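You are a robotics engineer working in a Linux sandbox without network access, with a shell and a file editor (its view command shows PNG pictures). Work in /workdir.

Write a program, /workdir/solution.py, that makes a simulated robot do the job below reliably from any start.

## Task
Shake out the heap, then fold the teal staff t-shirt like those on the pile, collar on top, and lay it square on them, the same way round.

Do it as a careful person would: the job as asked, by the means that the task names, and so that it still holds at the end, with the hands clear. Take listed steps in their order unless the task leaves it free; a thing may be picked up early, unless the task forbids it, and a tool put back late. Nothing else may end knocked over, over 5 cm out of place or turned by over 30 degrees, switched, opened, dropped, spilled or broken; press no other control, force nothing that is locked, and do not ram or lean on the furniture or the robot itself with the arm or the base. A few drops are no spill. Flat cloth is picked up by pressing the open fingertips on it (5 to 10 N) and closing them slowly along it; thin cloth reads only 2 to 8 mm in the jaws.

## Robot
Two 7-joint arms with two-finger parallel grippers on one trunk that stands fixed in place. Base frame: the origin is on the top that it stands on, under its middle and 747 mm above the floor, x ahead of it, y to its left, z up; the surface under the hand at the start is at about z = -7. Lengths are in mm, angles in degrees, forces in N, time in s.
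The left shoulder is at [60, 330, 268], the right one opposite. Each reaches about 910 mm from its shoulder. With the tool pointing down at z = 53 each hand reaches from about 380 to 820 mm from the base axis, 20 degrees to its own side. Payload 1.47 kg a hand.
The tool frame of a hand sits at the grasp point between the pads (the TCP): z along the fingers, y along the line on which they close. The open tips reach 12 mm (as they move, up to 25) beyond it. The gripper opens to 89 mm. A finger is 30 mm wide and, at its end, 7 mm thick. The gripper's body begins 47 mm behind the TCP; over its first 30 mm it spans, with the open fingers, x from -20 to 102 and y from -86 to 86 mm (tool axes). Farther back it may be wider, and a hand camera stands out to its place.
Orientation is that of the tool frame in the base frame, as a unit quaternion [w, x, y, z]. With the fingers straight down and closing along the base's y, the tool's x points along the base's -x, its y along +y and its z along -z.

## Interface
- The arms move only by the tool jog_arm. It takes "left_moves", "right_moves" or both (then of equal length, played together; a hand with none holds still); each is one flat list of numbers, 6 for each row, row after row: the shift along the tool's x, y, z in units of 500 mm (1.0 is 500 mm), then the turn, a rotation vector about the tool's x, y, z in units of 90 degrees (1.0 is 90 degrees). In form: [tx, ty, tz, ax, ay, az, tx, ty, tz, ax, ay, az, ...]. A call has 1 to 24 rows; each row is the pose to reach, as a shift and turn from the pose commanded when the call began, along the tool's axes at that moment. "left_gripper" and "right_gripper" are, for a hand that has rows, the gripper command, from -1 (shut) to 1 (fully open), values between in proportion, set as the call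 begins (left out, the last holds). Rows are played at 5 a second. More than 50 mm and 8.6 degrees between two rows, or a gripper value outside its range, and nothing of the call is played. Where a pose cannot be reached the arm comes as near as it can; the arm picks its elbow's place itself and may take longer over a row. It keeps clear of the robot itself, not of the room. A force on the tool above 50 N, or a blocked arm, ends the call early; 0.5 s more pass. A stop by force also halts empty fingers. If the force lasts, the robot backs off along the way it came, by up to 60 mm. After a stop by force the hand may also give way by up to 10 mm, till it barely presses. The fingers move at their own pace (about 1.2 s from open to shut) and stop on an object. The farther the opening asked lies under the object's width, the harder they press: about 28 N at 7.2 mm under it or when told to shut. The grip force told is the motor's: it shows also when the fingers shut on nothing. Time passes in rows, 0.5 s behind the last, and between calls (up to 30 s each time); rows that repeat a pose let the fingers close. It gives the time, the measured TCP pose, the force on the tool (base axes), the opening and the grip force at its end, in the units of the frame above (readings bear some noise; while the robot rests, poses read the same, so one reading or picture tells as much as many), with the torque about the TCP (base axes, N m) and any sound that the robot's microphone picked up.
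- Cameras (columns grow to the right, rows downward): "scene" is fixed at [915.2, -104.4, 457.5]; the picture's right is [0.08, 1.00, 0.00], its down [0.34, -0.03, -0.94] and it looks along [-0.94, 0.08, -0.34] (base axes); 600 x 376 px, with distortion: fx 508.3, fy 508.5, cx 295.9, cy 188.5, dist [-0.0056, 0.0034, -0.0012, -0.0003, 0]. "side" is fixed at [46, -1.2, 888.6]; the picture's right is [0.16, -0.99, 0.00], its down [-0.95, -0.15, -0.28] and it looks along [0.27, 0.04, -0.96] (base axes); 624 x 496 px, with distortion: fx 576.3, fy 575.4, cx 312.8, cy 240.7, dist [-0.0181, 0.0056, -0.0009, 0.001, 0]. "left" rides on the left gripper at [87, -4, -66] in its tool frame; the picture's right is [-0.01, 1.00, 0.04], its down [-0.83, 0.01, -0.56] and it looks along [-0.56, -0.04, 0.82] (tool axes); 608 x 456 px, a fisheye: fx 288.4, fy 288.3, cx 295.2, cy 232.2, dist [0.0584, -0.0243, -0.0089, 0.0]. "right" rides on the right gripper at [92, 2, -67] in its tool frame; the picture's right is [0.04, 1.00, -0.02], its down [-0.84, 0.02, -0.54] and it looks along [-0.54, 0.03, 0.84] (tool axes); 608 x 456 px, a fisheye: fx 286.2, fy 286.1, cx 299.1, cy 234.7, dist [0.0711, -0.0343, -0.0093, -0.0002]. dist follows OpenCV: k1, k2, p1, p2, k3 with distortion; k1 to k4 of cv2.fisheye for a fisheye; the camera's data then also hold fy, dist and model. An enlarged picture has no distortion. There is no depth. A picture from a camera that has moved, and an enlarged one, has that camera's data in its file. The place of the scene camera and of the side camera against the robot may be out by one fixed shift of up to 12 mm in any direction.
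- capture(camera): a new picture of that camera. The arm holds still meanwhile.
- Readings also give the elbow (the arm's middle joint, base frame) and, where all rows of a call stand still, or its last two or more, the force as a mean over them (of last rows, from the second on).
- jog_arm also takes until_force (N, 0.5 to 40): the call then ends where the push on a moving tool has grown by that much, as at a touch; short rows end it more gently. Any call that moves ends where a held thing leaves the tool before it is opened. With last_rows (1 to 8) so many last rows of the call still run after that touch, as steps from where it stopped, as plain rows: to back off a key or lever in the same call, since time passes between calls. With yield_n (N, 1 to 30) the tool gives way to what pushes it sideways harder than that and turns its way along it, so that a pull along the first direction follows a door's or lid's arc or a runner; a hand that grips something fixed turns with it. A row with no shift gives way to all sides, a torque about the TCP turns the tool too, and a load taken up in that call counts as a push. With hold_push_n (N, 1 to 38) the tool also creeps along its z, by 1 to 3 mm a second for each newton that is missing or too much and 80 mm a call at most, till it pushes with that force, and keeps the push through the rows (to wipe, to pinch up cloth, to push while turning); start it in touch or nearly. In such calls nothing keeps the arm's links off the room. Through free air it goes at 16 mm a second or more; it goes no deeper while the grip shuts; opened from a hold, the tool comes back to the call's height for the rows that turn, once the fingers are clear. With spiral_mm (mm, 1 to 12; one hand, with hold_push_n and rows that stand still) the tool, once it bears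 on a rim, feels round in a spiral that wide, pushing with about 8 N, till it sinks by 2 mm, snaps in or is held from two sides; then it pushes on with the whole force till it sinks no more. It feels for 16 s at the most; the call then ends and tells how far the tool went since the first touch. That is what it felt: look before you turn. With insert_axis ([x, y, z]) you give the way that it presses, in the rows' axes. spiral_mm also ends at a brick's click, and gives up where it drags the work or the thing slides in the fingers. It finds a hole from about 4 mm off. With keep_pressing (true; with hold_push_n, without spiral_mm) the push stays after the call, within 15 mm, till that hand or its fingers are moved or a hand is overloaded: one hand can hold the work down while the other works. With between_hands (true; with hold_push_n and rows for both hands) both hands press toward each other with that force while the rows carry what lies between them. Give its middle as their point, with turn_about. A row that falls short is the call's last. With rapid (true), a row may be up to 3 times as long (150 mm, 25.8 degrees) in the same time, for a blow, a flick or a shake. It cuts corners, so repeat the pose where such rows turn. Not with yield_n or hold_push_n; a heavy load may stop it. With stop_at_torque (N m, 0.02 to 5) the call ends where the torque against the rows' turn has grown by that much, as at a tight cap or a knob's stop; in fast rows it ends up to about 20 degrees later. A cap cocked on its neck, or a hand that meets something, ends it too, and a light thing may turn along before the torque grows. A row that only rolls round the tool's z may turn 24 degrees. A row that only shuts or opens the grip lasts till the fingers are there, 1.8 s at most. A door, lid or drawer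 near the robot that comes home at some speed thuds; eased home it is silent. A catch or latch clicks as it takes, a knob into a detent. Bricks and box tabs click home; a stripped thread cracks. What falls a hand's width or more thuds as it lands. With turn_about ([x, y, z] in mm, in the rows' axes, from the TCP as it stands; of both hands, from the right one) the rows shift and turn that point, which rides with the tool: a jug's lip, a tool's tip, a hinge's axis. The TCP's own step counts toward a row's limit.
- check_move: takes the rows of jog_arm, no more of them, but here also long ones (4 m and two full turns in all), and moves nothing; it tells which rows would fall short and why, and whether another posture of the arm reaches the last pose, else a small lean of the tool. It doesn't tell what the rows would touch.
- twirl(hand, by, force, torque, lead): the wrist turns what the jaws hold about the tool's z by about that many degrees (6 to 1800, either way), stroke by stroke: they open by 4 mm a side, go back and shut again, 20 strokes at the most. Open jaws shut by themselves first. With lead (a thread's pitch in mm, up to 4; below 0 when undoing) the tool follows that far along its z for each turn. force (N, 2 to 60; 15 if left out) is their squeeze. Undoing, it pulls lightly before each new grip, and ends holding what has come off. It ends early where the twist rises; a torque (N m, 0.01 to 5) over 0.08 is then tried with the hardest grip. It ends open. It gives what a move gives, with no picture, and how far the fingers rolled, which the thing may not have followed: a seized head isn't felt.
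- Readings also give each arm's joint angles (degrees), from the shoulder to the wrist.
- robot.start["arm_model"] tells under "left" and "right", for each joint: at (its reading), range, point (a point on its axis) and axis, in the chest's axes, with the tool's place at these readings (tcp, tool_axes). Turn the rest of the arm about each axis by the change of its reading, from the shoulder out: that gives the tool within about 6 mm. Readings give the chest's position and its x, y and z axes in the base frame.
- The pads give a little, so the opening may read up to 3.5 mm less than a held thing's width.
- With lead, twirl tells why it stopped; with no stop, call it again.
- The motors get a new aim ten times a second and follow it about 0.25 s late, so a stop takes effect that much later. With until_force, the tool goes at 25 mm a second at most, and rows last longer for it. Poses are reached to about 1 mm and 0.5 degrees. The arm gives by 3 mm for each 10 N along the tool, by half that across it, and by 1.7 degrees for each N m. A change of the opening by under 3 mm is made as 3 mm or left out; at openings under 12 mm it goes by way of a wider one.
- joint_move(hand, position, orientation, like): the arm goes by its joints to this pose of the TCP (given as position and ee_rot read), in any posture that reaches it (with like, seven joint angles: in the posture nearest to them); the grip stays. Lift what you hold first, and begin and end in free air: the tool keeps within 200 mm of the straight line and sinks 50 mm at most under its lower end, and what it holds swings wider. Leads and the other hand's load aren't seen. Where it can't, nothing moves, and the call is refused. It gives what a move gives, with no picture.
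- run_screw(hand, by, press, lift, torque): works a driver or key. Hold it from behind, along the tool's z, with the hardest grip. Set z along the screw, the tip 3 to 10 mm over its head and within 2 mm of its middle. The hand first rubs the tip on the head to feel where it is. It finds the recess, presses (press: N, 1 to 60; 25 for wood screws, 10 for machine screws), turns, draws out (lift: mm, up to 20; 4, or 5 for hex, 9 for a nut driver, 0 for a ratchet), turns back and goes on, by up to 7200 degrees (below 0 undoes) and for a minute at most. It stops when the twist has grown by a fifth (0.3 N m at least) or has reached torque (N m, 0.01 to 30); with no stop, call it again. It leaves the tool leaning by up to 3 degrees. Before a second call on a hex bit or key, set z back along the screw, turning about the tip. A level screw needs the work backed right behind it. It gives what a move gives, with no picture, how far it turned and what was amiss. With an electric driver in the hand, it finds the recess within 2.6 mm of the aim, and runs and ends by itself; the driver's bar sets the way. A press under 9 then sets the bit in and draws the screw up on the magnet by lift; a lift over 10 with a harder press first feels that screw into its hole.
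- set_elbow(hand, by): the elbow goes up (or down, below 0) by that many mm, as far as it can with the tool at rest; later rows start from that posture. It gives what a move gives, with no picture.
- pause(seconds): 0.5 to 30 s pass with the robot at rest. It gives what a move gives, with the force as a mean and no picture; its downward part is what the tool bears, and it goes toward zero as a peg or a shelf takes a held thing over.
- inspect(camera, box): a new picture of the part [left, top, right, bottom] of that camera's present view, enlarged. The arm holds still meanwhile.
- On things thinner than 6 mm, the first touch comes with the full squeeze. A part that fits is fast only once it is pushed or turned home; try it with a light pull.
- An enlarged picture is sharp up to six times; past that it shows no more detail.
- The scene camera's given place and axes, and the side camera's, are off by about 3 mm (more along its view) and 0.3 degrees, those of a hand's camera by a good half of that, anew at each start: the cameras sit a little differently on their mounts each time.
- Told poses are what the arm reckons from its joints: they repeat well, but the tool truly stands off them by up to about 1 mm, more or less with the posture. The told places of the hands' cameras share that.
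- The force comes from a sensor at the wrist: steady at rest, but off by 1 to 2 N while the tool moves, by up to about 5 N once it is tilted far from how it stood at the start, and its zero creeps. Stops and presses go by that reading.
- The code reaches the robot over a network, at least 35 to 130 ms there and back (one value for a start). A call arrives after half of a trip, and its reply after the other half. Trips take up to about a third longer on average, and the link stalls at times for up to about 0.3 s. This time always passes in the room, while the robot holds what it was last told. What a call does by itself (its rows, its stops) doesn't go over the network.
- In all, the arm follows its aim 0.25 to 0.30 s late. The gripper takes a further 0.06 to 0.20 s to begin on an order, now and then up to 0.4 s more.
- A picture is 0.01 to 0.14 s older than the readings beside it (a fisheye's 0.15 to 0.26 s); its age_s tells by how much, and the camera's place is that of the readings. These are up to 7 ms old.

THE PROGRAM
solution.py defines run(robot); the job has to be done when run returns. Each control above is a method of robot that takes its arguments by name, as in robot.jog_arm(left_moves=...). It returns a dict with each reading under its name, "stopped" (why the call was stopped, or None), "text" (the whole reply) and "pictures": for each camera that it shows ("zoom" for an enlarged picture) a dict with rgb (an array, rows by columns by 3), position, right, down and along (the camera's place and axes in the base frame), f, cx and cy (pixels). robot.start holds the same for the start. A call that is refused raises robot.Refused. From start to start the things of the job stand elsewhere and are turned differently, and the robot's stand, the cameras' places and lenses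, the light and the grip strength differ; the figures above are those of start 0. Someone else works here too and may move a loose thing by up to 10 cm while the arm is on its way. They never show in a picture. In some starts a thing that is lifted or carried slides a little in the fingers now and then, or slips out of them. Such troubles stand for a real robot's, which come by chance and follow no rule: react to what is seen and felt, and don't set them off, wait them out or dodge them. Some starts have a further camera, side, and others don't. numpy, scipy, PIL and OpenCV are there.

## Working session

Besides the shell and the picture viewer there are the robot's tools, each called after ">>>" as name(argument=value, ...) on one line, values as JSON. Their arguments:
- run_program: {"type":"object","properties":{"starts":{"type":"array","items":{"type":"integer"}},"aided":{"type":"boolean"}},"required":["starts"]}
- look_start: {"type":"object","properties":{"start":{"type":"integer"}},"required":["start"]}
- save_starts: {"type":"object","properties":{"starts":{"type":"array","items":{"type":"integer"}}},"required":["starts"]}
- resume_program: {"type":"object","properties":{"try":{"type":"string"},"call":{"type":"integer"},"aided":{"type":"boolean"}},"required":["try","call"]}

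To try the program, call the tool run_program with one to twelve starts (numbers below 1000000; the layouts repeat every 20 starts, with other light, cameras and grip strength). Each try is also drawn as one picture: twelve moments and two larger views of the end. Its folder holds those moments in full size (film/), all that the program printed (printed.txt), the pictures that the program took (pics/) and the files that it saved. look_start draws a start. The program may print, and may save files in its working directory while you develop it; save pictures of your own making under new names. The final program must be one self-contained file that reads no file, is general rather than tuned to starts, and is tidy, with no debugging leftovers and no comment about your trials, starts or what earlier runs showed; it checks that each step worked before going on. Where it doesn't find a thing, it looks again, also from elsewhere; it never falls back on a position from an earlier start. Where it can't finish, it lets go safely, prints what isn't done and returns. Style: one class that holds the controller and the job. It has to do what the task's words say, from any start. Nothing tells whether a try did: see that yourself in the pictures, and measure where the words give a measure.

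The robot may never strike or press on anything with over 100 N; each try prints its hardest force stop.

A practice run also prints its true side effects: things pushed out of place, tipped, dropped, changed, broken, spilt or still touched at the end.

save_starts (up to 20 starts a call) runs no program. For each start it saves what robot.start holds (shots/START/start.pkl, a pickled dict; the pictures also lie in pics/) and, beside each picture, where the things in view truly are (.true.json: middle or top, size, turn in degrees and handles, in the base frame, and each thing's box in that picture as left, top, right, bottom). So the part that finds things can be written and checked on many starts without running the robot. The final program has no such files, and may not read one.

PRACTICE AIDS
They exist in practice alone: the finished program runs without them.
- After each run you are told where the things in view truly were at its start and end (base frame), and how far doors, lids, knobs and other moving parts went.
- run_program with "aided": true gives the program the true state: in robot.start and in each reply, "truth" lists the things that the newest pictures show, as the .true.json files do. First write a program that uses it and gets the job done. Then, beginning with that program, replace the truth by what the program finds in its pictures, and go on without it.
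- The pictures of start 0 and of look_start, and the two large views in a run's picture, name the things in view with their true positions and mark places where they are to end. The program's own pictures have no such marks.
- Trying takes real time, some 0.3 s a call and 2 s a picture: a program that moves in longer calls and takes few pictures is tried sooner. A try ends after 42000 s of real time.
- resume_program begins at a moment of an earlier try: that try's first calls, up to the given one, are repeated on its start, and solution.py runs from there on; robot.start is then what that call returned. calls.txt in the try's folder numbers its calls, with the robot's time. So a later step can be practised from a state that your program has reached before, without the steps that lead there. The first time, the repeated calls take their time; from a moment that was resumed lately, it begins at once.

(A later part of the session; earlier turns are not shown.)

```bash
cd /workdir && cat dev/core.py
```

```text
"""Shake out a heaped t-shirt, fold it like those on the pile and lay it on them.

Lengths are in mm, angles in degrees.  Places are given in the bench frame: the base frame
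turned square to the bench's edges, with z = 0 on the bench top.
"""
import cv2
import numpy as np
from scipy import ndimage, stats
from scipy.spatial.transform import Rotation

HANDS = ("left", "right")
OUTWARD = {"left": 1.0, "right": -1.0}
OTHER = {"left": "right", "right": "left"}
OPEN = 89.0                         # widest opening of the jaws
TIP = 24.0                          # nearly shut fingertips reach this far beyond the TCP
WRIST = 247.0                       # from the TCP back to the wrist
WRIST_OFFSET = 76.0                 # from the wrist across to the hand's axis
UPPER_ARM, FOREARM = 298.0, 351.0
HAND_BALLS = np.array([[0, 0, -WRIST], [0, 0, -180], [0, 0, -110], [95, 0, -80], [0, 50, -65], [0, -50, -65], [0, 0, 0]])
BALL_RADII = np.array([55] * 4 + [65] * 4 + [70] * 5 + [50, 45, 55, 35, 30, 30, 20])
BALL_BULGES = np.array([0] * 7 + [-15, 20, 20, 10] + [0] * 9)   # how much wider the links are sideways
COMFORT = 15.0                      # the margin that the arms like to keep
CELL = 2.0                          # size of a cell of the maps of the bench
MAP_ORIGIN = np.array([0.0, -800.0])
MAP_SHAPE = (400, 800)
HALF_BODY = 232.0                   # half the width of the shirt's body
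HEM_SPANS = (385.0, 505.0)          # how far apart the hands get when they hold the hem's corners
HEM_HOLD = 630.0                    # hands that hold the hem are at least this high above the hanging collar
LOOSE = 630.0                       # a shirt that hangs this far from a tip has come loose
WIDEST = 690.0                      # the hands never go farther apart
NEAREST = 245.0                     # the hands draw the shirt in as far as this
DRAW = 0.77                         # by how much they rise to draw its end in by a millimetre
SLACK = 26.0                        # by how much the halved shirt's length may differ from the pile's
BOTH_HALVES = 5.3                   # the least that the jaws read on a fold of the halved shirt
SLANT = -20.0                       # the turn at which both hands reach the halved shirt's side
ATTEMPTS = 8
PATIENCE = 1000.0                   # no new attempt begins after so many seconds
SEAM = 3.0                          # a seam stands out from the cloth's grain by this factor


class Trouble(Exception):
    """A step could not be done."""


class ShirtFolder:
    """The controller of both arms, and the job."""

    def __init__(self, robot):
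        self.robot = robot
        self.reading = robot.start
        self.bench = np.eye(3)      # the bench's axes in the base frame
        self.level = np.zeros(3)    # the bench frame's origin in the base frame
        self.front = np.inf         # x of the bench's far edge
        self.side = np.inf          # y of the bench's left edge
        self.inner = None           # y at which the free part of the bench ends at the pile
        self.pile = None
        self.draped = False         # whether the shirt may have been left on the pile
        self.pose = {hand: self.measured(hand) for hand in HANDS}
        self.jaws = dict.fromkeys(HANDS, OPEN)  # the openings last asked for
        self.facing = dict(OUTWARD)  # the side of each holding hand on which its camera stands

    # ---------------------------------------------------------------- geometry

    @staticmethod
    def unit(vector):
        vector = np.asarray(vector, float)
        return vector / (np.linalg.norm(vector, axis=-1, keepdims=True) + 1e-9)

    @staticmethod
    def bearing(vector):
        return float(np.degrees(np.arctan2(vector[1], vector[0])))

    @staticmethod
    def direction(angle):
        return np.array([np.cos(np.radians(angle)), np.sin(np.radians(angle))])

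    def axes(self, angle):
        """The directions along a bearing and to the left of it, as rows."""
        return np.array([self.direction(angle), self.direction(angle + 90)])

    @staticmethod
    def wrap(angle, period=360.0):
        return (angle + period / 2) % period - period / 2

    @staticmethod
    def aim(heading, lean=0.0, toward=0.0):
        """Fingers down with the camera on the side `heading`, then leaning toward `toward`."""
        turn = Rotation.from_euler("ZYZ", [toward, -lean, heading - toward], degrees=True)
        return turn.as_matrix() @ np.diag([1.0, -1.0, -1.0])

    def to_base(self, points):
        return np.asarray(points, float) @ self.bench.T + self.level

    def to_bench(self, points):
        return (np.asarray(points, float) - self.level) @ self.bench

    # -------------------------------------------------------------- kinematics

    def measured(self, hand):
        w, x, y, z = self.reading[hand + "_ee_rot"]
        axes = Rotation.from_quat([x, y, z, w]).as_matrix()
        return self.to_bench(self.reading[hand + "_position"]), self.bench.T @ axes

    def joints(self, hand):
        return np.array(self.reading[hand + "_joint angles"], float)

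    def force(self, hand):
        return np.array(self.reading[hand + "_wrist_force"], float) @ self.bench

    def shoulder(self, hand):
        start = self.robot.start
        return self.to_bench(np.add(start["arm_model"][hand]["point"][0], start["chest position"]))

    def chain(self, hand, angles):
        """The tool's place and axes, and the joints' places and axes, at these joint angles."""
        model = self.robot.start["arm_model"][hand]
        points, axes = np.array(model["point"]), self.unit(model["axis"])
        turns = Rotation.from_rotvec(axes * np.radians(angles - model["at"])[:, None]).as_matrix()
        turn, shift = self.bench.T, self.to_bench(self.robot.start["chest position"])
        for i, step in enumerate(turns):
            point = turn @ points[i] + shift
            turn = turn @ step
            shift = point - turn @ points[i]
            points[i], axes[i] = point, turn @ axes[i]
        return turn @ model["tcp"] + shift, turn @ np.transpose(model["tool_axes"]), points, axes

    def response(self, hand, angles, free=1.0):
        """The tool's pose, and how the joints answer its shift (by 300 mm) and turn (by a radian)."""
        place, turn, points, axes = self.chain(hand, angles)
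        jacobian = np.vstack([np.cross(axes, place - points).T / 300, axes.T]) * free
        return place, turn, jacobian.T @ np.linalg.inv(jacobian @ jacobian.T + 0.002 * np.eye(6))

    def follow(self, hand, angles, pose, free=1.0):
        """Joint angles with which the arm follows to a near pose, and by how much it misses it."""
        low, high = np.transpose(self.robot.start["arm_model"][hand]["range"])
        for _ in range(25):
            place, turn, response = self.response(hand, angles, free)
            error = np.r_[(pose[0] - place) / 300, Rotation.from_matrix(pose[1] @ turn.T).as_rotvec()]
            if np.linalg.norm(error) < 0.004:
                break
            step = response @ error
            angles = np.clip(angles + np.degrees(step * min(1.0, 0.15 / np.abs(step).max())), low, high)
        return angles, 300 * np.linalg.norm(error)

    def balls(self, hand, angles):
        """Centres of the balls that cover an arm, from its foot to its fingers."""
        place, turn, points, _ = self.chain(hand, angles)
        return np.vstack([np.linspace(points[0] - [0, 0, 230], points[0], 4), np.linspace(points[0], points[2], 4),
                          np.linspace(points[3], points[4], 5), place + HAND_BALLS @ turn.T])

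    def margins(self, hand, angles, other):
        """How far an arm is from its joints' stops, its reach, the room and the other arm's balls."""
        centres = self.balls(hand, angles)
        x, y, z = centres.T
        low, high = np.transpose(self.robot.start["arm_model"][hand]["range"])
        reach = UPPER_ARM + FOREARM - 4 - np.linalg.norm(centres[12] - centres[3])
        beside = np.maximum(self.side + 70 - y, x - self.front + 100) - BALL_RADII - BALL_BULGES
        room = np.min([x + 100, np.hypot(x, y) - BALL_RADII - 25, beside], axis=0)
        apart = (np.linalg.norm(centres[:, None] - other, axis=2) - BALL_RADII).min(axis=1) - BALL_RADII
        return np.r_[3 * (angles - low), 3 * (high - angles), 1.5 * reach, room[7:], apart[5:], z[-1] - 10]

    def rehearse(self, paths, give=False):
        """The paths, tried on the arms' model; with `give`, the hands lean where that makes room."""
        angles = {hand: self.joints(hand) for hand in HANDS}
        balls = {hand: self.balls(hand, angles[hand]) for hand in HANDS}
        least = {hand: np.minimum(0, self.margins(hand, angles[hand], balls[OTHER[hand]]) - 3) for hand in paths}
        leans = {hand: np.zeros(3) for hand in paths}
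        tried = {hand: [] for hand in paths}
        for row in zip(*paths.values()):
            poses, misses = {}, {}
            for hand, pose in zip(paths, row):
                poses[hand] = self.leaning(pose, leans[hand])
                angles[hand], misses[hand] = self.follow(hand, angles[hand], poses[hand])
                balls[hand] = self.balls(hand, angles[hand])
            for hand, pose in zip(paths, row):
                other = balls[OTHER[hand]]
                margins = self.margins(hand, angles[hand], other)
                for _ in range(2 if give and (leans[hand].any() or margins.min() < COMFORT) else 0):
                    leans[hand] = self.relief(hand, angles[hand], other, margins, leans[hand])
                    poses[hand] = self.leaning(pose, leans[hand])
                    angles[hand], misses[hand] = self.follow(hand, angles[hand], poses[hand])
                    margins = self.margins(hand, angles[hand], other)
                if misses[hand] > 4:
                    raise Trouble(f"the {hand} hand can't reach {pose[0].round()}")
                if (margins < least[hand]).any():
                    raise Trouble(f"the {hand} arm has no room at {pose[0].round()}")
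                tried[hand].append(poses[hand])
        return tried

    @staticmethod
    def leaning(pose, lean):
        """A pose turned about its fingertips by a rotation vector in the tool's axes."""
        turn = pose[1] @ Rotation.from_rotvec(lean, degrees=True).as_matrix()
        return pose[0] + TIP * (pose[1][:, 2] - turn[:, 2]), turn

    def relief(self, hand, angles, other, margins, lean):
        """The least lean of the hand that makes its arm's margins comfortable."""
        place, turn, response = self.response(hand, angles)
        slopes = np.transpose([self.margins(hand, angles + response[:, 3:] @ axis, other) - margins
                               for axis in turn.T])
        stiffness = np.diag([np.interp(place[2], [40, 130], [25, 0.6]), 0.6, 0.6])
        needs = COMFORT - margins + slopes @ lean
        wanted = lean
        for _ in range(6):
            tight = slopes @ wanted < needs
            best = np.linalg.solve(slopes[tight].T @ slopes[tight] + stiffness, slopes[tight].T @ needs[tight])
            wanted = min(np.linspace(wanted, best, 9),
                         key=lambda w: w @ stiffness @ w + (np.maximum(needs - slopes @ w, 0) ** 2).sum())
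        return lean + np.clip(wanted - lean, -10, 10)

    # ------------------------------------------------------------------ motion

    def note(self, reply):
        """Keep a call's readings; where the arm ended off its aim, go on from where it is."""
        self.reading = reply
        for hand in HANDS:
            place, turn = self.measured(hand)
            aimed_place, aimed_turn = self.pose[hand]
            if np.linalg.norm(place - aimed_place) > 2.5:
                aimed_place = place
            if Rotation.from_matrix(turn @ aimed_turn.T).magnitude() > np.radians(1.5):
                aimed_turn = turn
            self.pose[hand] = aimed_place, aimed_turn

    def play(self, paths, grip=None, **options):
        """Play equally long lists of poses; tell whether a touch that was asked for ended them."""
        for _ in range(12):
            paths = self.split(paths, 3 if options.get("rapid") else 1)
            stopped = self.jog({hand: path[:24] for hand, path in paths.items()}, grip or {}, options)
            if stopped:
                if "until_force" in options and "asked" in stopped:
                    return True
                raise Trouble(stopped)
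            gaps = np.max([[np.linalg.norm(place - self.pose[hand][0]) for place, _ in path[:24]]
                           for hand, path in paths.items()], axis=0)
            played = len(gaps) if gaps[-1] < gaps.min() + 15 else gaps.argmin() + 1
            paths = {hand: path[played:] for hand, path in paths.items()}
            if not any(paths.values()):
                return False
        raise Trouble("an arm keeps falling short of its way")

    def jog(self, paths, grip, options):
        """Play poses in one call; tell why it was stopped, if it was."""
        call = dict(options)
        for hand, path in paths.items():
            place, turn = self.pose[hand]
            rows = [np.r_[(p - place) @ turn / 500, Rotation.from_matrix(turn.T @ t).as_rotvec(degrees=True) / 90]
                    for p, t in path]
            call[hand + "_moves"] = np.ravel(rows).tolist()
            if hand in grip:
                call[hand + "_gripper"] = float(2 * grip[hand] / OPEN - 1)
        reply = self.robot.jog_arm(**call)
        self.jaws.update(grip)
        self.pose.update({hand: path[-1] for hand, path in paths.items()})
        self.note(reply)
        return reply["stopped"]

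    def tilt(self, hand, places):
        """The least lean of the hand that keeps the wrist in reach and the elbow off the wall."""
        offsets = np.atleast_2d(places) - self.shoulder(hand)
        reach = np.hypot(offsets[:, :1], offsets[:, 1:2])
        leans = np.radians(np.arange(-50.0, 96.0))
        out = reach - WRIST * np.sin(leans) - WRIST_OFFSET * np.cos(leans)
        up = offsets[:, 2:] + WRIST * np.cos(leans) - WRIST_OFFSET * np.sin(leans)
        far = np.hypot(out, up)
        bend = (UPPER_ARM ** 2 + far ** 2 - FOREARM ** 2) / (2 * UPPER_ARM * far)
        backward = np.degrees(np.arctan2(up, out) + np.arccos(np.clip(bend, -1, 1))) - 100
        cost = np.degrees(np.abs(leans)) + 4 * np.maximum(backward, 0) + 6 * np.maximum(far - 622, 0)
        weights = np.exp(cost.min(axis=1, keepdims=True) - cost)
        lean = weights @ leans / weights.sum(axis=1)
        return Rotation.from_rotvec(self.unit(np.cross(offsets, [0, 0, 1])) * lean[:, None]).as_matrix()

    def easy(self, hand, place, heading=None):
        """The pose at a place that is easiest for the arm, by default with the camera outermost."""
        place = np.array(place, float)
        if heading is None:
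            heading = self.bearing(place - self.shoulder(hand))
        return place, self.tilt(hand, place)[0] @ self.aim(heading)

    def between(self, hand, start, goal, shares):
< truncated lines 281-303 >
...         place, axes = stops[min(leg, len(stops) - 1)]
                ends[hand] = (now[hand][0] if place is None else np.array(place, float),
                              now[hand][1] if axes is None else axes)
                places, turns = self.between(hand, now[hand], ends[hand], fine)
                twists = Rotation.from_matrix(turns[1:] @ turns[:-1].transpose(0, 2, 1)).magnitude()
                shifts = np.linalg.norm(np.diff(places, axis=0), axis=1)
                rows = np.max([rows, shifts / step, np.degrees(twists) / turn], axis=0)
            rows = np.r_[0, np.cumsum(rows)]
            shares = np.interp(np.linspace(0, rows[-1], int(np.ceil(rows[-1])) + 1)[1:], rows, fine)
            for hand, end in ends.items():
                paths[hand] += list(zip(*self.between(hand, now[hand], end, shares)))
            now.update(ends)
        return paths

    def move(self, goals, step=48.0, **options):
        """Move hands to a (place, axes) or through a list of them; None keeps what is."""
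        goals = {hand: goal if isinstance(goal, list) else [goal] for hand, goal in goals.items()}
        if step > 48:
            options["rapid"] = True
        return self.play(self.rehearse(self.route(goals, step), give=True), **options)

    def feasible(self, goals, step=80.0):
        try:
            self.rehearse(self.route(goals, step), give=True)
        except Trouble:
            return False
        return True

    def split(self, paths, pace):
        """The paths with rows added where one is too long to be played."""
        parts = {hand: [self.pose[hand]] for hand in paths}
        for row in zip(*paths.values()):
            steps = {hand: (place - parts[hand][-1][0], Rotation.from_matrix(turn @ parts[hand][-1][1].T).as_rotvec())
                     for hand, (place, turn) in zip(paths, row)}
            size = max(max(np.linalg.norm(shift) / 49.5, np.linalg.norm(twist) / 0.148) for shift, twist in steps.values())
            shares = np.linspace(0, 1, int(size / pace) + 2)[1:]
            for hand, (shift, twist) in steps.items():
                place, turn = parts[hand][-1]
                parts[hand] += [(place + shift * k, Rotation.from_rotvec(twist * k).as_matrix() @ turn) for k in shares]
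        return {hand: part[1:] for hand, part in parts.items()}

    def touch(self, hand, depth):
        """Lower a hand by so much at the most; tell whether it met something."""
        place, turn = self.pose[hand]
        return self.play({hand: [(place - [0, 0, drop], turn) for drop in range(3, depth, 3)]}, until_force=3)

    def grip(self, openings):
        self.play({hand: [self.pose[hand]] for hand in openings}, openings)

    def upright(self, hand, pose):
        """Joint angles for a pose with the upper arm untwisted, so that the elbow stands upright."""
        place, turn = pose
        reach = self.bearing(self.bench @ (place - turn[:, 2] * WRIST - self.shoulder(hand)))
        angles = np.array([-OUTWARD[hand] * reach, 0, 0, 90, 0, 70, 0])
        for step in zip(*self.between(hand, self.chain(hand, angles)[:2], pose, np.linspace(0, 1, 5))):
            angles = self.follow(hand, angles, step, np.arange(7) != 2)[0]
        return angles

    def untwist(self, hands=HANDS, allowed=18.0):
        """Bring elbows that have drifted sideways upright again; the hands stay where they are."""
        for hand in hands:
            pose, twisted = self.pose[hand], self.joints(hand)
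            if abs(twisted[2]) > allowed:
                upright = self.upright(hand, pose)
                stray = np.linalg.norm(self.chain(hand, (twisted + upright) / 2)[0] - pose[0])
                stages = int(np.sqrt(stray / (20 if self.holds(hand) else 80))) + 1
                for angles in np.linspace(twisted, upright, stages + 1)[1:]:
                    self.swing_to(hand, pose, self.follow(hand, angles, pose)[0])

    def swing_to(self, hand, pose, posture=None):
        """Go to a pose by the joints; by default, into the posture with the elbow upright."""
        x, y, z, w = Rotation.from_matrix(self.bench @ pose[1]).as_quat().tolist()
        reply = self.robot.joint_move(hand=hand, position=self.to_base(pose[0]).tolist(), orientation=[w, x, y, z],
                                      like=(self.upright(hand, pose) if posture is None else posture).tolist())
        self.pose[hand] = pose
        self.note(reply)
        if reply["stopped"]:
            raise Trouble(reply["stopped"])

    def set_frame(self, bench, level):
        poses = {hand: (self.to_base(p), self.bench @ t) for hand, (p, t) in self.pose.items()}
        self.bench, self.level = bench, np.array([0.0, 0.0, level])
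        self.pose = {hand: (self.to_bench(p), bench.T @ t) for hand, (p, t) in poses.items()}

    def opening(self, hand):
        return self.reading[hand + "_opening"]

    def holds(self, hand):
        return self.jaws[hand] == 0 and self.opening(hand) > 1.35

    # ------------------------------------------------------------------ vision

    def capture(self, camera):
        return self.robot.capture(camera=camera)["pictures"][camera]

    def enlarge(self, camera, picture, place, radius):
        """A sharper picture of what lies round a place that this camera's picture shows."""
        ring = [place + np.r_[radius * self.direction(angle), 0] for angle in range(0, 360, 45)]
        pixels = np.clip(self.project(picture, ring), 0, np.array(picture["rgb"].shape[1::-1]) - 1).astype(int)
        box = np.r_[pixels.min(axis=0), pixels.max(axis=0)].tolist()
        return self.robot.inspect(camera=camera, box=box)["pictures"]["zoom"]

    def project(self, picture, points):
        """Pixels at which points show in a picture; far outside it if they are out of view."""
        offsets = self.to_base(points) - picture["position"]
        x, y, z = (offsets @ picture[axis] for axis in ("right", "down", "along"))
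        radius = np.hypot(x, y) + 1e-9
        angle = np.arctan2(radius, z)
        if picture.get("model") == "fisheye":
            spread = angle * np.polyval(np.r_[picture["dist"][::-1], 1], angle ** 2)
        else:
            spread = np.tan(angle)
        scale = np.where(angle < 1.05, spread, 50) / radius
        return np.stack([picture["cx"] + picture["f"] * x * scale,
                         picture["cy"] + picture.get("fy", picture["f"]) * y * scale], -1)

    def sample(self, picture, points):
        pixels = self.project(picture, points).astype(np.float32)
        return cv2.remap(np.ascontiguousarray(picture["rgb"]), pixels, None, cv2.INTER_LINEAR)

    def plan_view(self, picture, height=0.0):
        """A picture as a map of the level plane at this height: rows along x, columns along y."""
        cells = np.moveaxis(np.indices(MAP_SHAPE), 0, -1) * CELL + MAP_ORIGIN
        return self.sample(picture, np.dstack([cells, np.full(MAP_SHAPE, height)]))

    @staticmethod
    def at(image, points):
        """Values of a map at places on the bench."""
        cells = np.moveaxis((np.asarray(points) - MAP_ORIGIN) / CELL, -1, 0)
        return ndimage.map_coordinates(image.astype(np.float32), cells, order=1)

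    @staticmethod
    def disc(radius):
        size = 2 * int(round(radius / CELL)) + 1
        return cv2.getStructuringElement(cv2.MORPH_ELLIPSE, (size, size))

    def teal(self, image):
        """Where a picture is clearly greener and bluer than the light's own cast makes it."""
        red, green, blue = cv2.split(cv2.GaussianBlur(image.astype(np.float32), (0, 0), 0.8))
        tint = (green - red - 2) / (green + red + 1)
        cast = np.percentile(np.r_[0, tint[(tint < 0.2) & (green > 30)]], 70)
        mask = ((tint > np.clip(cast + 0.14, 0.11, 0.21)) & (blue > red)).astype(np.uint8)
        mask = cv2.morphologyEx(mask, cv2.MORPH_OPEN, self.disc(4))
        return cv2.morphologyEx(mask, cv2.MORPH_CLOSE, self.disc(4))

    @staticmethod
    def blobs(mask, least=8000.0):
        """The patches of a mask that have at least this area, filled, the largest first."""
        labels, count = ndimage.label(mask)
        areas = np.bincount(labels.ravel(), minlength=count + 1)[1:] * CELL ** 2
        return [ndimage.binary_fill_holes(labels == i + 1).astype(np.uint8)
                for i in np.argsort(-areas) if areas[i] >= least]

    @staticmethod
    def cells(mask):
        return np.argwhere(mask) * CELL + MAP_ORIGIN

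    @staticmethod
    def outline(mask, spacing=4.0):
        """Evenly spaced places round a patch, anticlockwise."""
        contours, _ = cv2.findContours(mask, cv2.RETR_EXTERNAL, cv2.CHAIN_APPROX_NONE)
        points = max(contours, key=len)[:, 0, ::-1] * CELL + MAP_ORIGIN
        points = ndimage.gaussian_filter1d(points, 1.5, axis=0, mode="wrap")
        points = np.vstack([points, points[0]])
        run = np.r_[0, np.cumsum(np.linalg.norm(np.diff(points, axis=0), axis=1))]
        even = np.arange(0, run[-1], spacing)
        return np.stack([np.interp(even, run, points[:, i]) for i in (0, 1)], -1)

    def bench_edges(self, picture):
        """The bench's turn, and the distances of its far and its left edge."""
        view = self.plan_view(picture)
        colour = np.log(cv2.GaussianBlur(view.astype(np.float32), (0, 0), 1.0) + 10)
        layers = cv2.split(colour)

        def edge(angle, distances, along):
            normal, line = self.direction(angle), self.direction(angle + 90)
            places = distances[:, None, None] * normal + along[:, None] * line
            values = np.stack([self.at(layer, places) for layer in layers], -1)
            steps = np.linalg.norm(values[4:] - values[:-4], axis=-1)
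            scores = np.percentile(np.minimum(steps, 0.5), 30, axis=1) + 0.2 * steps.mean(axis=1)
            return scores, distances[2:-2]

        def far_edge(angle):
            return edge(angle, np.arange(420.0, 720.0, 2), np.arange(40.0, 380.0, 8))

        def first_peak(scores, distances):
            first = int(np.argmax(scores > min(0.22, 0.6 * scores.max())))
            return distances[first + np.argmax(scores[first:first + 6])]

        angle = max(np.arange(-12, 12.1, 0.4), key=lambda a: far_edge(a)[0].max())
        scores, distances = far_edge(angle)
        if scores.max() < 0.08:
            raise Trouble("the bench's edge doesn't show")
        front = first_peak(scores, distances)
        side = first_peak(*edge(angle + 90, np.arange(250.0, 760.0, 2), np.arange(15.0, 200.0, 5) - front))
        return angle, front, side

    def rectangle(self, mask):
        """Middle, bearing of the long sides, length and width of a roughly oblong patch."""
        points = self.outline(mask)
        _, size, angle = cv2.minAreaRect(points.astype(np.float32))
        angle = self.wrap(angle + (90 if size[0] < size[1] else 0), 180)
        for _ in range(3):
            axes = self.axes(angle)
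            along, across = axes @ points.T
            mid = (along.max() + along.min()) / 2, np.median(across)
            flank = np.abs(along - mid[0]) < 0.36 * np.ptp(along)
            sides = [flank & (across < across.mean()), flank & (across > across.mean())]
            slope = np.mean([np.polyfit(along[side], across[side], 1)[0] for side in sides])
            angle += np.degrees(np.arctan(slope))
        low, high = (np.median(across[side]) for side in sides)
        near, far = np.percentile(along, [1, 99])
        middle = np.array([near + far, low + high]) / 2 @ axes
        return {"middle": middle, "angle": angle, "length": far - near, "width": high - low,
                "fill": mask.sum() * CELL ** 2 / (np.ptp(along) * np.ptp(across))}

    def corners(self, oblong, margin=0.0):
        half = np.array([oblong["length"], oblong["width"]]) / 2 + margin
        return oblong["middle"] + np.array([[1, 1], [-1, 1], [-1, -1], [1, -1]]) * half @ self.axes(oblong["angle"])

    def rim(self, mask, starts, angle):
        """Where lines from places inside a patch, along a bearing, leave it."""
        steps = np.arange(0, 400.0)
        places = np.asarray(starts)[:, None] + steps[:, None] * self.direction(angle)
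        return places[np.arange(len(places)), np.argmax(self.at(mask, places) < 0.5, axis=1)]

    def straight_edge(self, mask, inside, angle, offsets):
        """The edge of a patch beyond a place: its point straight ahead, and the bearing out of it."""
        axes = self.axes(angle)
        ahead = (self.rim(mask, inside + offsets[:, None] * axes[1], angle) - inside) @ axes[0]
        slope, middle = stats.siegelslopes(ahead, offsets)
        return inside + middle * axes[0], angle - np.degrees(np.arctan(slope))

    def neckline(self, picture, neck, angle, sweep):
        """How clearly the deep seam of a collar's front curves round a place, and where it runs."""
        turns, radii = np.radians(np.arange(-sweep, sweep + 1.0))[:, None], np.arange(45, 104, 0.6)
        places = neck[:2] + np.dstack([-radii * np.cos(turns), 1.3 * radii * np.sin(turns)]) @ self.axes(angle)
        shade = np.log(self.sample(picture, np.insert(places, 2, neck[2], axis=2))[..., 1:].sum(axis=2) + 10.0)
        lines = ndimage.gaussian_filter(shade - shade.mean(), (2.5, 1.8), order=(0, 2), truncate=6)
        totals = np.clip(lines / (1.48 * np.median(np.abs(lines)) + 1e-9), -1, 5)
        jumps = 0.2 * np.subtract.outer(*[np.arange(len(radii))] * 2) ** 2
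        for i in range(1, len(turns)):
            totals[i] += (totals[i - 1] - jumps).max(axis=1)
        path = [totals[-1].argmax()]
        for total in totals[-2::-1]:
            path.append((total - jumps[path[-1]]).argmax())
        return totals[-1].max() / len(turns), places[np.arange(len(turns)), path[::-1]]

    def front_collar(self, camera, picture, neck, angle):
        """The middle of the collar's edge near a place, if the shirt lies front up there."""
        close = self.enlarge(camera, picture, neck - np.r_[40 * self.direction(angle), 0], 150)
        across = self.direction(angle + 90)
        for _ in range(3):
            clarity, seam = self.neckline(close, neck, angle, 72)
            neck = neck + np.r_[across, 0] * np.mean((np.r_[seam[:24], seam[-24:]] - neck[:2]) @ across)
        if clarity < SEAM:
            raise Trouble("the front of the collar doesn't show")
        return neck[:2]

    def smooth(self, picture, neck, angle, right):
        """Whether the chest, which runs from the collar along a bearing, is free of pleats."""
        offsets = np.dstack(np.meshgrid(np.arange(105.0, 290), np.arange(-right, 105.0)))
        places = np.insert(neck[:2] + offsets @ self.axes(angle), 2, neck[2], axis=2)
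        shade = np.log(self.sample(picture, places)[..., 1:].sum(axis=2) + 10.0)
        steepness = ndimage.gaussian_gradient_magnitude(shade, 2.5)
        self.dbg = np.mean(steepness > max(0.025, 3 * np.median(steepness))), np.median(steepness)
        return np.mean(steepness > max(0.025, 3 * np.median(steepness))) < 0.04
```

```bash
cd /workdir && cat dev/job1.py
```

```text
    # ------------------------------------------------------------------ survey

    def lookout(self, hand):
        """The pose from which the left hand overlooks the free bench, and the right the pile."""
        if self.pile is None:
            return np.array([480.0, 270.0 * OUTWARD[hand], 490.0]), self.aim(0, 14)
        y = (self.side + self.inner) / 2 if hand == "left" else self.pile["middle"][1]
        return np.array([450.0, y, 490.0]), self.aim(0, 6)

    def search(self, hand, find):
        """What a function finds in a hand's picture, taken from here or else from nearby."""
        place, turn = self.pose[hand]
        for shift in ([0, -70, 30], [-40, 50, 50]):
            try:
                return find(self.capture(hand))
            except Trouble:
                self.move({hand: (place + shift, turn)})
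        return find(self.capture(hand))

    def survey(self):
        """Find the bench's edges and height, and the pile."""
        for hand in HANDS:
            self.swing_to(hand, self.lookout(hand))
        picture, (angle, self.front, self.side) = self.search("left", lambda seen: (seen, self.bench_edges(seen)))
        self.set_frame(self.bench @ Rotation.from_euler("z", angle, degrees=True).as_matrix(), self.level[2])
        spots = [[self.front - 70, y] for y in min(self.side - 150, 330) + np.array([0, -60, 60, -120, -180])]
        bare = self.at(ndimage.distance_transform_edt(1 - self.teal(self.plan_view(picture))) * CELL, spots)
        spot = spots[np.argmax(np.minimum(bare, 60))]
        self.move({"left": (spot + [60], self.aim(0))}, grip={"left": 20})
        if not self.touch("left", 70):
            raise Trouble("the bench top wasn't felt")
        self.set_frame(self.bench, self.reading["left_position"][2] - TIP)
        _, self.front, self.side = self.bench_edges(picture)
        self.search("right", self.find_pile)
        self.move({hand: self.lookout(hand) for hand in HANDS}, grip={"left": OPEN})
        self.search("right", self.find_pile)

    def find_pile(self, picture, height=45.0):
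        """Find the oblong of the folded shirts, whose top is at about this height."""
        cloth = self.teal(self.plan_view(picture, height))
        for radius in (8, 50, 100):
            for mask in self.blobs(cv2.morphologyEx(cloth, cv2.MORPH_OPEN, self.disc(radius)), 60000):
                pile = self.rectangle(mask)
                if pile["fill"] > 0.83 and pile["length"] < 1.45 * pile["width"]:
                    self.set_pile(dict(pile, height=height), picture)
                    return
        raise Trouble("the pile doesn't show")

    def set_pile(self, pile, picture):
        self.pile = dict(pile, corner=self.pile_corner(pile, picture))
        self.inner = self.corners(pile, 20)[:, 1].max()

    def pile_corner(self, pile, picture):
        """The far right corner of the pile, which the shirt leaves in view, and its right edge's bearing."""
        mask = self.teal(self.plan_view(picture, pile["height"]))
        corner, angle = self.corners(pile)[3], pile["angle"]
        for _ in range(3):
            outside = corner - np.array([pile["length"] / 2, 125]) @ self.axes(angle)
            side, inward = self.straight_edge(1 - mask, outside, angle + 90, np.arange(-60.0, 121, 10))
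            angle = inward - 90
            axes = self.axes(angle)
            far = self.rim(mask, side + np.arange(25.0, 75, 5)[:, None] * axes[1], angle)
            corner = side + axes[0] * np.median((far - side) @ axes[0])
        return corner, angle

    def track_pile(self):
        """Follow the pile with the right hand's camera, in case it has been moved."""
        pile, picture = self.pile, self.capture("right")
        (before, old_angle), (now, angle) = pile["corner"], self.pile_corner(pile, picture)
        turn = angle - old_angle
        if 20 < np.linalg.norm(now - before) < 140 and abs(turn) < 20:
            middle = now + (pile["middle"] - before) @ self.axes(turn)
            self.set_pile(dict(pile, middle=middle, angle=pile["angle"] + turn), picture)

    def beyond_pile(self, points):
        """How far places lie outside the pile's edges."""
        offsets = (points - self.pile["middle"]) @ self.axes(self.pile["angle"]).T
        return (np.abs(offsets) - [self.pile["length"] / 2, self.pile["width"] / 2]).max(axis=-1)

    def cloth(self, picture, height):
        """A map of the cloth that a picture shows beside the pile."""
        mask = self.teal(self.plan_view(picture, height))
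        eye = self.to_bench(picture["position"])
        foot = self.corners(self.pile, 14)
        top = eye[:2] + (foot - eye[:2]) * (eye[2] - height) / (eye[2] - self.pile["height"])
        cells = ((np.vstack([foot, top]) - MAP_ORIGIN) / CELL)[:, ::-1].round().astype(np.int32)
        return cv2.fillConvexPoly(mask, cv2.convexHull(cells), 0)

    def find_shirt(self, picture, height=5.0, near=None):
        """The patch that the shirt covers beside the pile: the largest, or that nearest a place."""
        found = self.blobs(self.cloth(picture, height), 2000)
        if not found:
            raise Trouble("the shirt doesn't show")
        if near is None:
            return found[0]
        return min(found, key=lambda patch: np.linalg.norm(self.cells(patch) - near, axis=1).min())

    # ---------------------------------------------------------------- handling

    def approach(self, spots, above=130.0):
        """Goals that bring the open fingertips down on the cloth at (place, heading)."""
        return {hand: [self.easy(hand, np.r_[place, TIP + above], heading),
                       (np.r_[place, TIP + 45], self.aim(heading)), (np.r_[place, TIP + 4], self.aim(heading))]
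                for hand, (place, heading) in spots.items()}

    def pinch(self, spots, width=56.0, above=130.0, least=1.8):
        """Pinch the cloth on the bench at (place, heading); tell whether all these hands hold it."""
        self.move(self.approach(spots, above), step=80, grip=dict.fromkeys(spots, width))
        self.shut(spots)
        if thin := [hand for hand in spots if self.opening(hand) < least]:
            self.play({hand: [self.shifted(hand, [0, 0, rise]) for rise in [15] * 6 + [3]] for hand in thin},
                      dict.fromkeys(thin, width + 16))
            self.shut(thin)
        return all(map(self.holds, spots))

    def shut(self, hands):
        """Press the open fingertips on the cloth and shut them along it."""
        press = {"hold_push_n": 7}
        self.play({hand: [self.pose[hand]] * 3 for hand in hands}, **press)
        if self.jog({hand: [self.pose[hand]] * 2 for hand in hands}, dict.fromkeys(hands, 0), press):
            self.grip(dict.fromkeys(hands, 0))
        self.facing.update({hand: OUTWARD[hand] for hand in hands})

    def let_go(self, views, drift=(0.0, 0.0)):
        """Open these hands, ease them out of the cloth with this drift and take them up to their poses."""
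        way = [np.r_[np.multiply(drift, share), rise] for share, rise in [(0, 0)] * 3 + [(0.4, 0), (0.8, 10), (1, 28), (1, 50)]]
        self.play({hand: [self.shifted(hand, shift) for shift in way] for hand in views}, dict.fromkeys(views, 32))
        self.move({hand: [self.shifted(hand, [0, 0, 50]), view] for hand, view in views.items()},
                  step=80, grip=dict.fromkeys(views, OPEN))
        self.untwist(views)

    def shifted(self, hand, shift):
        """The hand's pose moved by so much, with the lean that the new place needs."""
        place, turn = self.pose[hand]
        now, then = self.tilt(hand, [place, place + shift])
        return place + shift, then @ now.T @ turn

    def pair(self, middle, z, span, angle=0.0, turn=90.0):
        """Poses of both hands that hold the shirt between them."""
        across = self.direction(angle + 90) * span / 2
        return {hand: self.easy(hand, np.r_[middle + out * across, z], angle + turn * self.facing[hand])
                for hand, out in OUTWARD.items()}

    @staticmethod
    def by_hand(stops):
        return {hand: [stop[hand] for stop in stops] for hand in HANDS}

    def carry(self, *stops, **options):
        """Take the shirt through these poses of both hands."""
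        self.move(self.by_hand(stops), **options)
        if not all(map(self.holds, HANDS)):
            raise Trouble("the shirt slipped out of a hand")

    def span(self):
        return np.linalg.norm(self.pose["left"][0] - self.pose["right"][0])

    def between_hands(self):
        return (self.pose["left"][0] + self.pose["right"][0])[:2] / 2

    def keeper(self):
        """A hand that holds the shirt, if there is one."""
        return next(filter(self.holds, HANDS), None)

    def sharpness(self, mask, points):
        """The share of bare bench round places on the shirt's outline."""
        return 1 - self.at(cv2.blur(mask.astype(np.float32), (41, 41)), points)

    def tip_spot(self, mask, tip, inset):
        """A place just inside a tip of the outline, and the heading out of the cloth."""
        cells = self.cells(mask)
        outward = self.unit(tip - cells[np.linalg.norm(cells - tip, axis=1) < 60].mean(axis=0))
        return tip - outward * inset, self.bearing(outward)

    def best_spot(self, hand, mask, merit, inset, above):
        """The (place, heading) at the shirt's outline that has the most merit and is in reach."""
        points, shoulder = self.outline(mask), self.shoulder(hand)[:2]
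        radius = np.linalg.norm(points - shoulder, axis=1)
        usable = ((radius > 240) & (radius < 735) & (points[:, 0] > 150) & (points[:, 0] < self.front - 8)
                  & (points[:, 1] > self.pile["middle"][1]) & (points[:, 1] < self.side - 8))
        merits = np.where(usable, merit(mask, points), -np.inf)
        while merits.max() > -np.inf:
            tip = points[np.argmax(merits)]
            place, outward = self.tip_spot(mask, tip, inset)
            for heading in (outward, outward + 180):
                if (self.beyond_pile(place) > 48 and abs(self.wrap(heading - self.bearing(place - shoulder))) < 158
                        and self.feasible(self.approach({hand: (place, heading)}, above))):
                    return place, heading
            merits[np.linalg.norm(points - tip, axis=1) < 25] = -np.inf
        raise Trouble(f"no tip of the shirt is in the {hand} hand's reach")

    def take_tip(self, hand, merit, near=None, height=8.0, above=130.0):
        """Look at the shirt and pinch its best tip; after a miss, look again."""
        view = self.pose[hand]
        for inset in (24, 32, 40):
            mask = self.search(hand, lambda picture: self.find_shirt(picture, height, near))
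            if self.pinch({hand: self.best_spot(hand, mask, merit, inset, above)}, above=above):
                return
            self.let_go({hand: view})
        raise Trouble(f"the {hand} hand got no hold of the shirt")

    # ------------------------------------------------------------- shaking out

    def pick_up(self):
        """Get two tips of the shirt that lie far apart into the hands; tell which has the older hold."""
        by_tip = self.keeper() is not None
        if not by_tip:
            try:
                self.take_tip("left", lambda mask, points: self.sharpness(mask, points) - 0.2 * (points[:, 0] < 180),
                              height=25, above=170)
            except Trouble:
                if not (self.draped and self.take_from_pile()):
                    raise
        hand = self.keeper()
        for rest in (3, 2, 1, 0):
            length = self.hand_over(hand)
            self.draped = False
            if by_tip and length > LOOSE or not rest:
                return hand
            self.grip({hand: OPEN})
            hand, by_tip = OTHER[hand], True

    def take_from_pile(self):
        """Pinch the shirt where it bulges above the pile's top; tell whether it was there."""
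        pile = self.pile
        for across, depth in ((0, 0), (70, 4), (-70, 8)):
            spot = pile["middle"] + [120, across] @ self.axes(pile["angle"])
            self.move({"right": [(np.r_[spot, pile["height"] + TIP + above], self.aim(pile["angle"]))
                                 for above in (60, -depth)]}, grip={"right": 56})
            self.grip({"right": 0})
            if self.holds("right"):
                return True
            self.let_go({"right": self.lookout("right")})
        return False

    def hand_over(self, hand):
        """Shake the shirt in one hand, lay its lowest tip out and take that with the other; tell its length."""
        other, out = OTHER[hand], OUTWARD[hand]
        if hand == "left":
            spot, start = np.array([420.0, self.inner + 170]), np.array([420.0, self.inner + 110])
            watch = np.array([470.0, spot[1] - 330, 260]), self.aim(-90, 55, 90)
        else:
            spot = start = np.array([400.0, min(self.inner + 270, 190)])
            watch = np.array([560.0, min(spot[1] + 250, self.side - 150), 200]), self.aim(55, 28, -125)
        offset = spot - self.shoulder(hand)[:2]
        top = np.r_[spot, min(920, 340 + np.sqrt(635 ** 2 - (np.linalg.norm(offset) - WRIST) ** 2))]
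        rise = np.r_[(self.pose[hand][0][:2] + spot) / 2, max(380, self.pose[hand][0][2])]
        self.move({hand: [self.easy(hand, rise), (top, self.aim(self.bearing(offset), 90, self.bearing(offset)))],
                   other: [(np.r_[watch[0][:2], 420], self.aim(0)), watch]}, step=70)
        self.flick(hand)
        while (length := self.hanging_length(hand)) is None:
            if self.pose[hand][0][2] < 350 or not self.holds(hand):
                raise Trouble("no cloth hangs from the hand")
            self.move({hand: self.easy(hand, self.pose[hand][0] - [0, 0, 140])}, step=80)
        first = np.r_[start, min(self.pose[hand][0][2], length + 30)]
        last = np.r_[start + [20, out * 320], max(length - 230, 120)]
        view = np.r_[450, min(start[1] - out * 90, self.side - 110), 380], self.aim(0, 6)
        self.move({hand: [self.easy(hand, first), self.easy(hand, last)], other: [(None, None), view]})
        self.take_tip(other, lambda mask, points: -out * points[:, 1], near=start + [0, out * 120])
        return length

    def flick(self, hand):
        """Flap the level hand down and up from the wrist."""
        place, turn = self.pose[hand]
        lever = [WRIST_OFFSET, 0, WRIST]
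        dips = Rotation.from_euler("y", -24 * np.c_[[1, 2, 1, 0] * 2 + [1, 0] * 2], degrees=True).as_matrix()
        self.play(self.rehearse({hand: [(place + (t - turn) @ lever, t) for t in turn @ dips]}), rapid=True)

    def hanging_length(self, hand):
        """How far the shirt hangs down from a hand, as the other one sees it."""
        picture = self.capture(OTHER[hand])
        top, eye = self.pose[hand][0], self.to_bench(picture["position"])
        ahead, across = self.axes(self.bearing(top - eye))
        heights, offsets = np.meshgrid(np.arange(0, top[2], CELL), np.arange(-200, 200, CELL), indexing="ij")
        mask = self.teal(self.sample(picture, np.dstack([top[:2] + offsets[..., None] * across, heights])))
        rays = [np.r_[corner, z] - eye for corner in self.corners(self.pile, 15) for z in (0, self.pile["height"] + 5)]
        rays = [ray * ((top - eye)[:2] @ ahead) / (ray[:2] @ ahead) for ray in rays if ray[:2] @ ahead > 20]
        if len(rays) > 2:
            pile = np.array([[ray[:2] @ across + 200, eye[2] + ray[2]] for ray in rays]) / CELL
            cv2.fillConvexPoly(mask, cv2.convexHull(pile.round().astype(np.int32)), 0)
        found = self.blobs(mask, 1200)
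        return top[2] - np.nonzero(found[0])[0].min() * CELL if found else None

    def lane(self, span):
        """The y along which hands so far apart carry the shirt over the free bench."""
        best = (self.side + self.inner) / 2 if span < HEM_SPANS[1] else max(self.inner + HALF_BODY + 35, 0)
        return min(best, self.side - 86 - span / 2)

    def shake_out(self, most):
        """Lift the shirt in both hands, pull it just taut and shake it; tell the hands' distance."""
        middle, z = [self.front - 100, self.lane(most)], 710
        least = np.clip(self.span() - 15, 260, most - 20)
        low = {hand: self.shifted(hand, [0, 0, max(0, 120 - self.pose[hand][0][2])]) for hand in HANDS}
        self.carry(low, self.pair([460, middle[1]], 400, min(least, 420)), self.pair(middle, z, least), step=70)
        self.carry(self.pair(middle, z, most), step=5, until_force=2.5)
        span = self.span() - 8
        self.untwist()
        self.play(self.rehearse({hand: [(place + [50 * dip, -4 * OUTWARD[hand], -100 * dip], turn)
                                        for dip in [1, 0] * 3 + [0]]
                                 for hand, (place, turn) in self.pose.items()}, give=True), rapid=True)
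        return span

    def lay_out(self, span, length):
        """Let the shirt hang beyond the bench's far edge, and draw about this length of it in over that."""
        x, z, turn = NEAREST, length - DRAW * (self.front - NEAREST), 90
        if span > HEM_SPANS[1]:
            x, z, turn, span = self.front - 310, 265 if span > 565 else 330, 102, min(span, 570)
        y = self.lane(span)
        angle = np.clip((self.inner + HALF_BODY + 15 - y) / 5, 0, 10)
        self.carry(self.pair([self.front + 50, y], 700, span), self.pair([self.front + 50, y], 470, span),
                   self.pair([x, y], z, span, angle, turn))

    def draw_in(self, spare, steps, cameras=HANDS):
        """Raise the hands till the shirt's end lies so far inside the bench's edge; give the last view of it."""
        lane = np.abs(MAP_ORIGIN[1] + CELL * np.arange(MAP_SHAPE[1]) - self.between_hands()[1]) < 350
        while True:
            pictures = [self.capture(camera) for camera in cameras]
            mask = np.zeros(MAP_SHAPE, np.uint8)
            for patch in self.blobs(np.max([self.cloth(picture, 4) for picture in pictures], axis=0) * lane, 2000):
                if self.cells(patch)[0, 0] < self.front - 20:
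                    mask |= patch
            excess = self.far_end(mask)[0] - self.front + spare
            if excess < 0 or not steps:
                return pictures[0], mask
            self.carry({hand: self.shifted(hand, [0, 0, DRAW * (min(excess, spare + 15) + 12)]) for hand in HANDS})
            steps -= 1

    def far_end(self, mask):
        """Where the held shirt reaches farthest from the robot, slim spikes aside."""
        end = np.vstack([self.between_hands(), self.cells(mask)])[-150:]
        return np.array([end[0, 0], np.median(end[:, 1])])

    def find_hem(self, mask):
        """The left and the right corner of the hem, if the shirt's far end is square and as wide as that."""
        cells = self.cells(mask)
        strips = {}
        for angle in range(-24, 25, 2):
            turned = cells @ self.axes(angle).T
            strips[angle] = turned[np.abs(np.percentile(turned[:, 0], 99) - 50 - turned[:, 0]) < 50]
        angle = max(strips, key=lambda angle: len(strips[angle]))
        far, (right, left) = strips[angle][:, 0].max(), np.percentile(strips[angle][:, 1], [0.5, 99.5])
        corners = np.array([[far, left], [far, right]]) @ self.axes(angle)
        fill = len(strips[angle]) * CELL ** 2 / (100 * (left - right))
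        if fill < 0.925 or not 405 < left - right < 500 or corners[:, 0].min() < 350:
            return None
        points = self.outline(mask)
        return np.array([points[np.linalg.norm(points - corner, axis=1).argmin()] for corner in corners])

    def take_hem(self, corners):
        angle = self.bearing(corners[0] - corners[1]) - 90
        spots = {}
        for (hand, out), corner in zip(OUTWARD.items(), corners):
            place = np.minimum(corner - np.array([15, 22 * out]) @ self.axes(angle), [self.front - 22, np.inf])
            reach = self.bearing(place - self.shoulder(hand)[:2])
            spots[hand] = place, np.clip(angle + 90 * out, reach - 155, reach + 155)
        if not self.pinch(spots, 46):
            raise Trouble("a corner of the hem wasn't caught")

    def find_neck(self, mask):
        """The middle of the collar's edge, if the shirt's far end has the outline of collar and shoulders."""
        ends = CELL * (mask * np.arange(len(mask))[:, None]).max(axis=0)
        offsets, fits = np.arange(-140.0, 141, 4), []
        for half in (58, 66, 74, 82):
            beside = np.abs(offsets) - half
            shapes = np.c_[np.ones_like(offsets), offsets, np.interp(beside, [-82, -25, 0, 20], [0, 0.2, 1, 0]),
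                           np.minimum(20 - beside, 0)]
            for y in self.between_hands()[1] + np.arange(-88, 89, 4):
                edge = ends[((y + offsets - MAP_ORIGIN[1]) / CELL).astype(int)]
                fit = np.linalg.lstsq(shapes, edge, rcond=None)[0]
                fits.append((np.abs(shapes @ fit - edge).mean(), y, *fit))
        misfit, y, x, slope, notch, shoulders = min(fits)
        like_collar = misfit < 3.9 and abs(slope) < 0.2 and 11 < notch < 35 and 0.13 < shoulders < 0.72
        by_hem = self.pose["left"][0][2] + DRAW * (x - NEAREST) > HEM_HOLD
        return np.array([x, y]) if like_collar and by_hem and x < self.front else None

    def front_is_up(self, picture, neck):
        close = self.enlarge("right", picture, np.r_[neck - [50, 0], 4], 145)
        return max(self.neckline(close, np.r_[neck + [0, aside], 4], 0, 45)[0] for aside in (-12, 0, 12)) > SEAM

    def swap_hands(self):
        """Put both held corners down, one behind the other, and take each with the other hand."""
        y = min(self.side - 235, self.inner + 390)
        line = np.clip(self.inner + 70, -90, 70)
        ends = {"left": np.array([self.front - 55, line + 30]), "right": np.array([205.0, line])}
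        self.carry(self.pair([410, y], 690, 290), self.pair([410, y], 270, 290),
                   {"left": self.easy("left", np.r_[ends["left"], 40], 0),
                    "right": self.easy("right", np.r_[ends["right"], 40], -90)}, step=60)
        self.let_go({hand: self.lookout(hand) for hand in HANDS})
        mask = self.search("left", self.find_shirt)
        points = self.outline(mask)
        spots = {}
        for hand, out in OUTWARD.items():
            near = points[np.linalg.norm(points - ends[OTHER[hand]], axis=1) < 70]
            if not len(near):
                raise Trouble("a corner of the hem doesn't show where it was put down")
            spots[hand] = self.tip_spot(mask, near[np.argmin(near @ [out, 1])], 16)[0], 15 * out
        if not self.pinch(spots, 46, 150):
            raise Trouble("a corner of the hem wasn't caught")
        self.facing["left"] *= -1

    def spread(self, hand):
        """Work the shirt round until the hands hold its hem and it lies back up; tell where its collar is."""
        hem_lays = 0        # how often a hold that was taken on the hem may still be laid out
        for turn in range(12):
            span = self.shake_out(HEM_SPANS[1] - 1 if hem_lays else WIDEST)
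            self.lay_out(span, HEM_HOLD + 40 if hem_lays else 620)
            if HEM_SPANS[0] < span < HEM_SPANS[1]:
                picture, mask = self.draw_in(2, 8, ["right"])
                if (neck := self.find_neck(mask)) is not None:
                    if not self.front_is_up(picture, neck):
                        return neck
                    self.swap_hands()
                hem_lays = hem_lays - 1 if neck is None else 2
                if hem_lays > 0:
                    continue
            aside = self.far_end(self.draw_in(55, 4)[1])[1] - self.between_hands()[1]
            if turn % 2 == 0 and span > 565 and 90 < abs(aside) < 240:
                hand = "left" if aside > 0 else "right"
            hem_lays = 2 * self.regrip(hand, span < HEM_SPANS[1])
            hand = OTHER[hand]
        raise Trouble("the shirt didn't come open")

    def regrip(self, hand, both):
        """Take the laid shirt's hem if that lies farthest, and tell so; else take a far tip in this hand, or both."""
        y, other = self.between_hands()[1], OTHER[hand]
        views = {"left": self.lookout("left"), "right": self.easy("right", [440, 50, 450], 0)}
        self.carry(self.pair([NEAREST, y], 110, max(self.span() - 20, 260)))
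        self.let_go({hand: views[hand]})
        hem = self.find_hem(self.search(hand, lambda picture: self.find_shirt(picture, near=[400, y])))
        if hem is not None:
            self.let_go({other: self.shifted(other, [120, 0, 90])})
            self.take_hem(hem)
            return True
        self.take_far_tip(hand, y, 0.8 * both)
        if both:
            self.let_go({other: views[other]})
            self.take_far_tip(other, y, 0.8)
        return False

    def take_far_tip(self, hand, y, sideways):
        """Pinch a tip that lies far from the robot, out to this hand's side and clear of the other hand."""
        def merit(mask, points):
            crowded = np.linalg.norm(points - self.pose[OTHER[hand]][0][:2], axis=1) < 265
            return points @ [1, sideways * OUTWARD[hand]] + 300 * self.sharpness(mask, points) - 1000 * crowded

        self.take_tip(hand, merit, [400, y])
```

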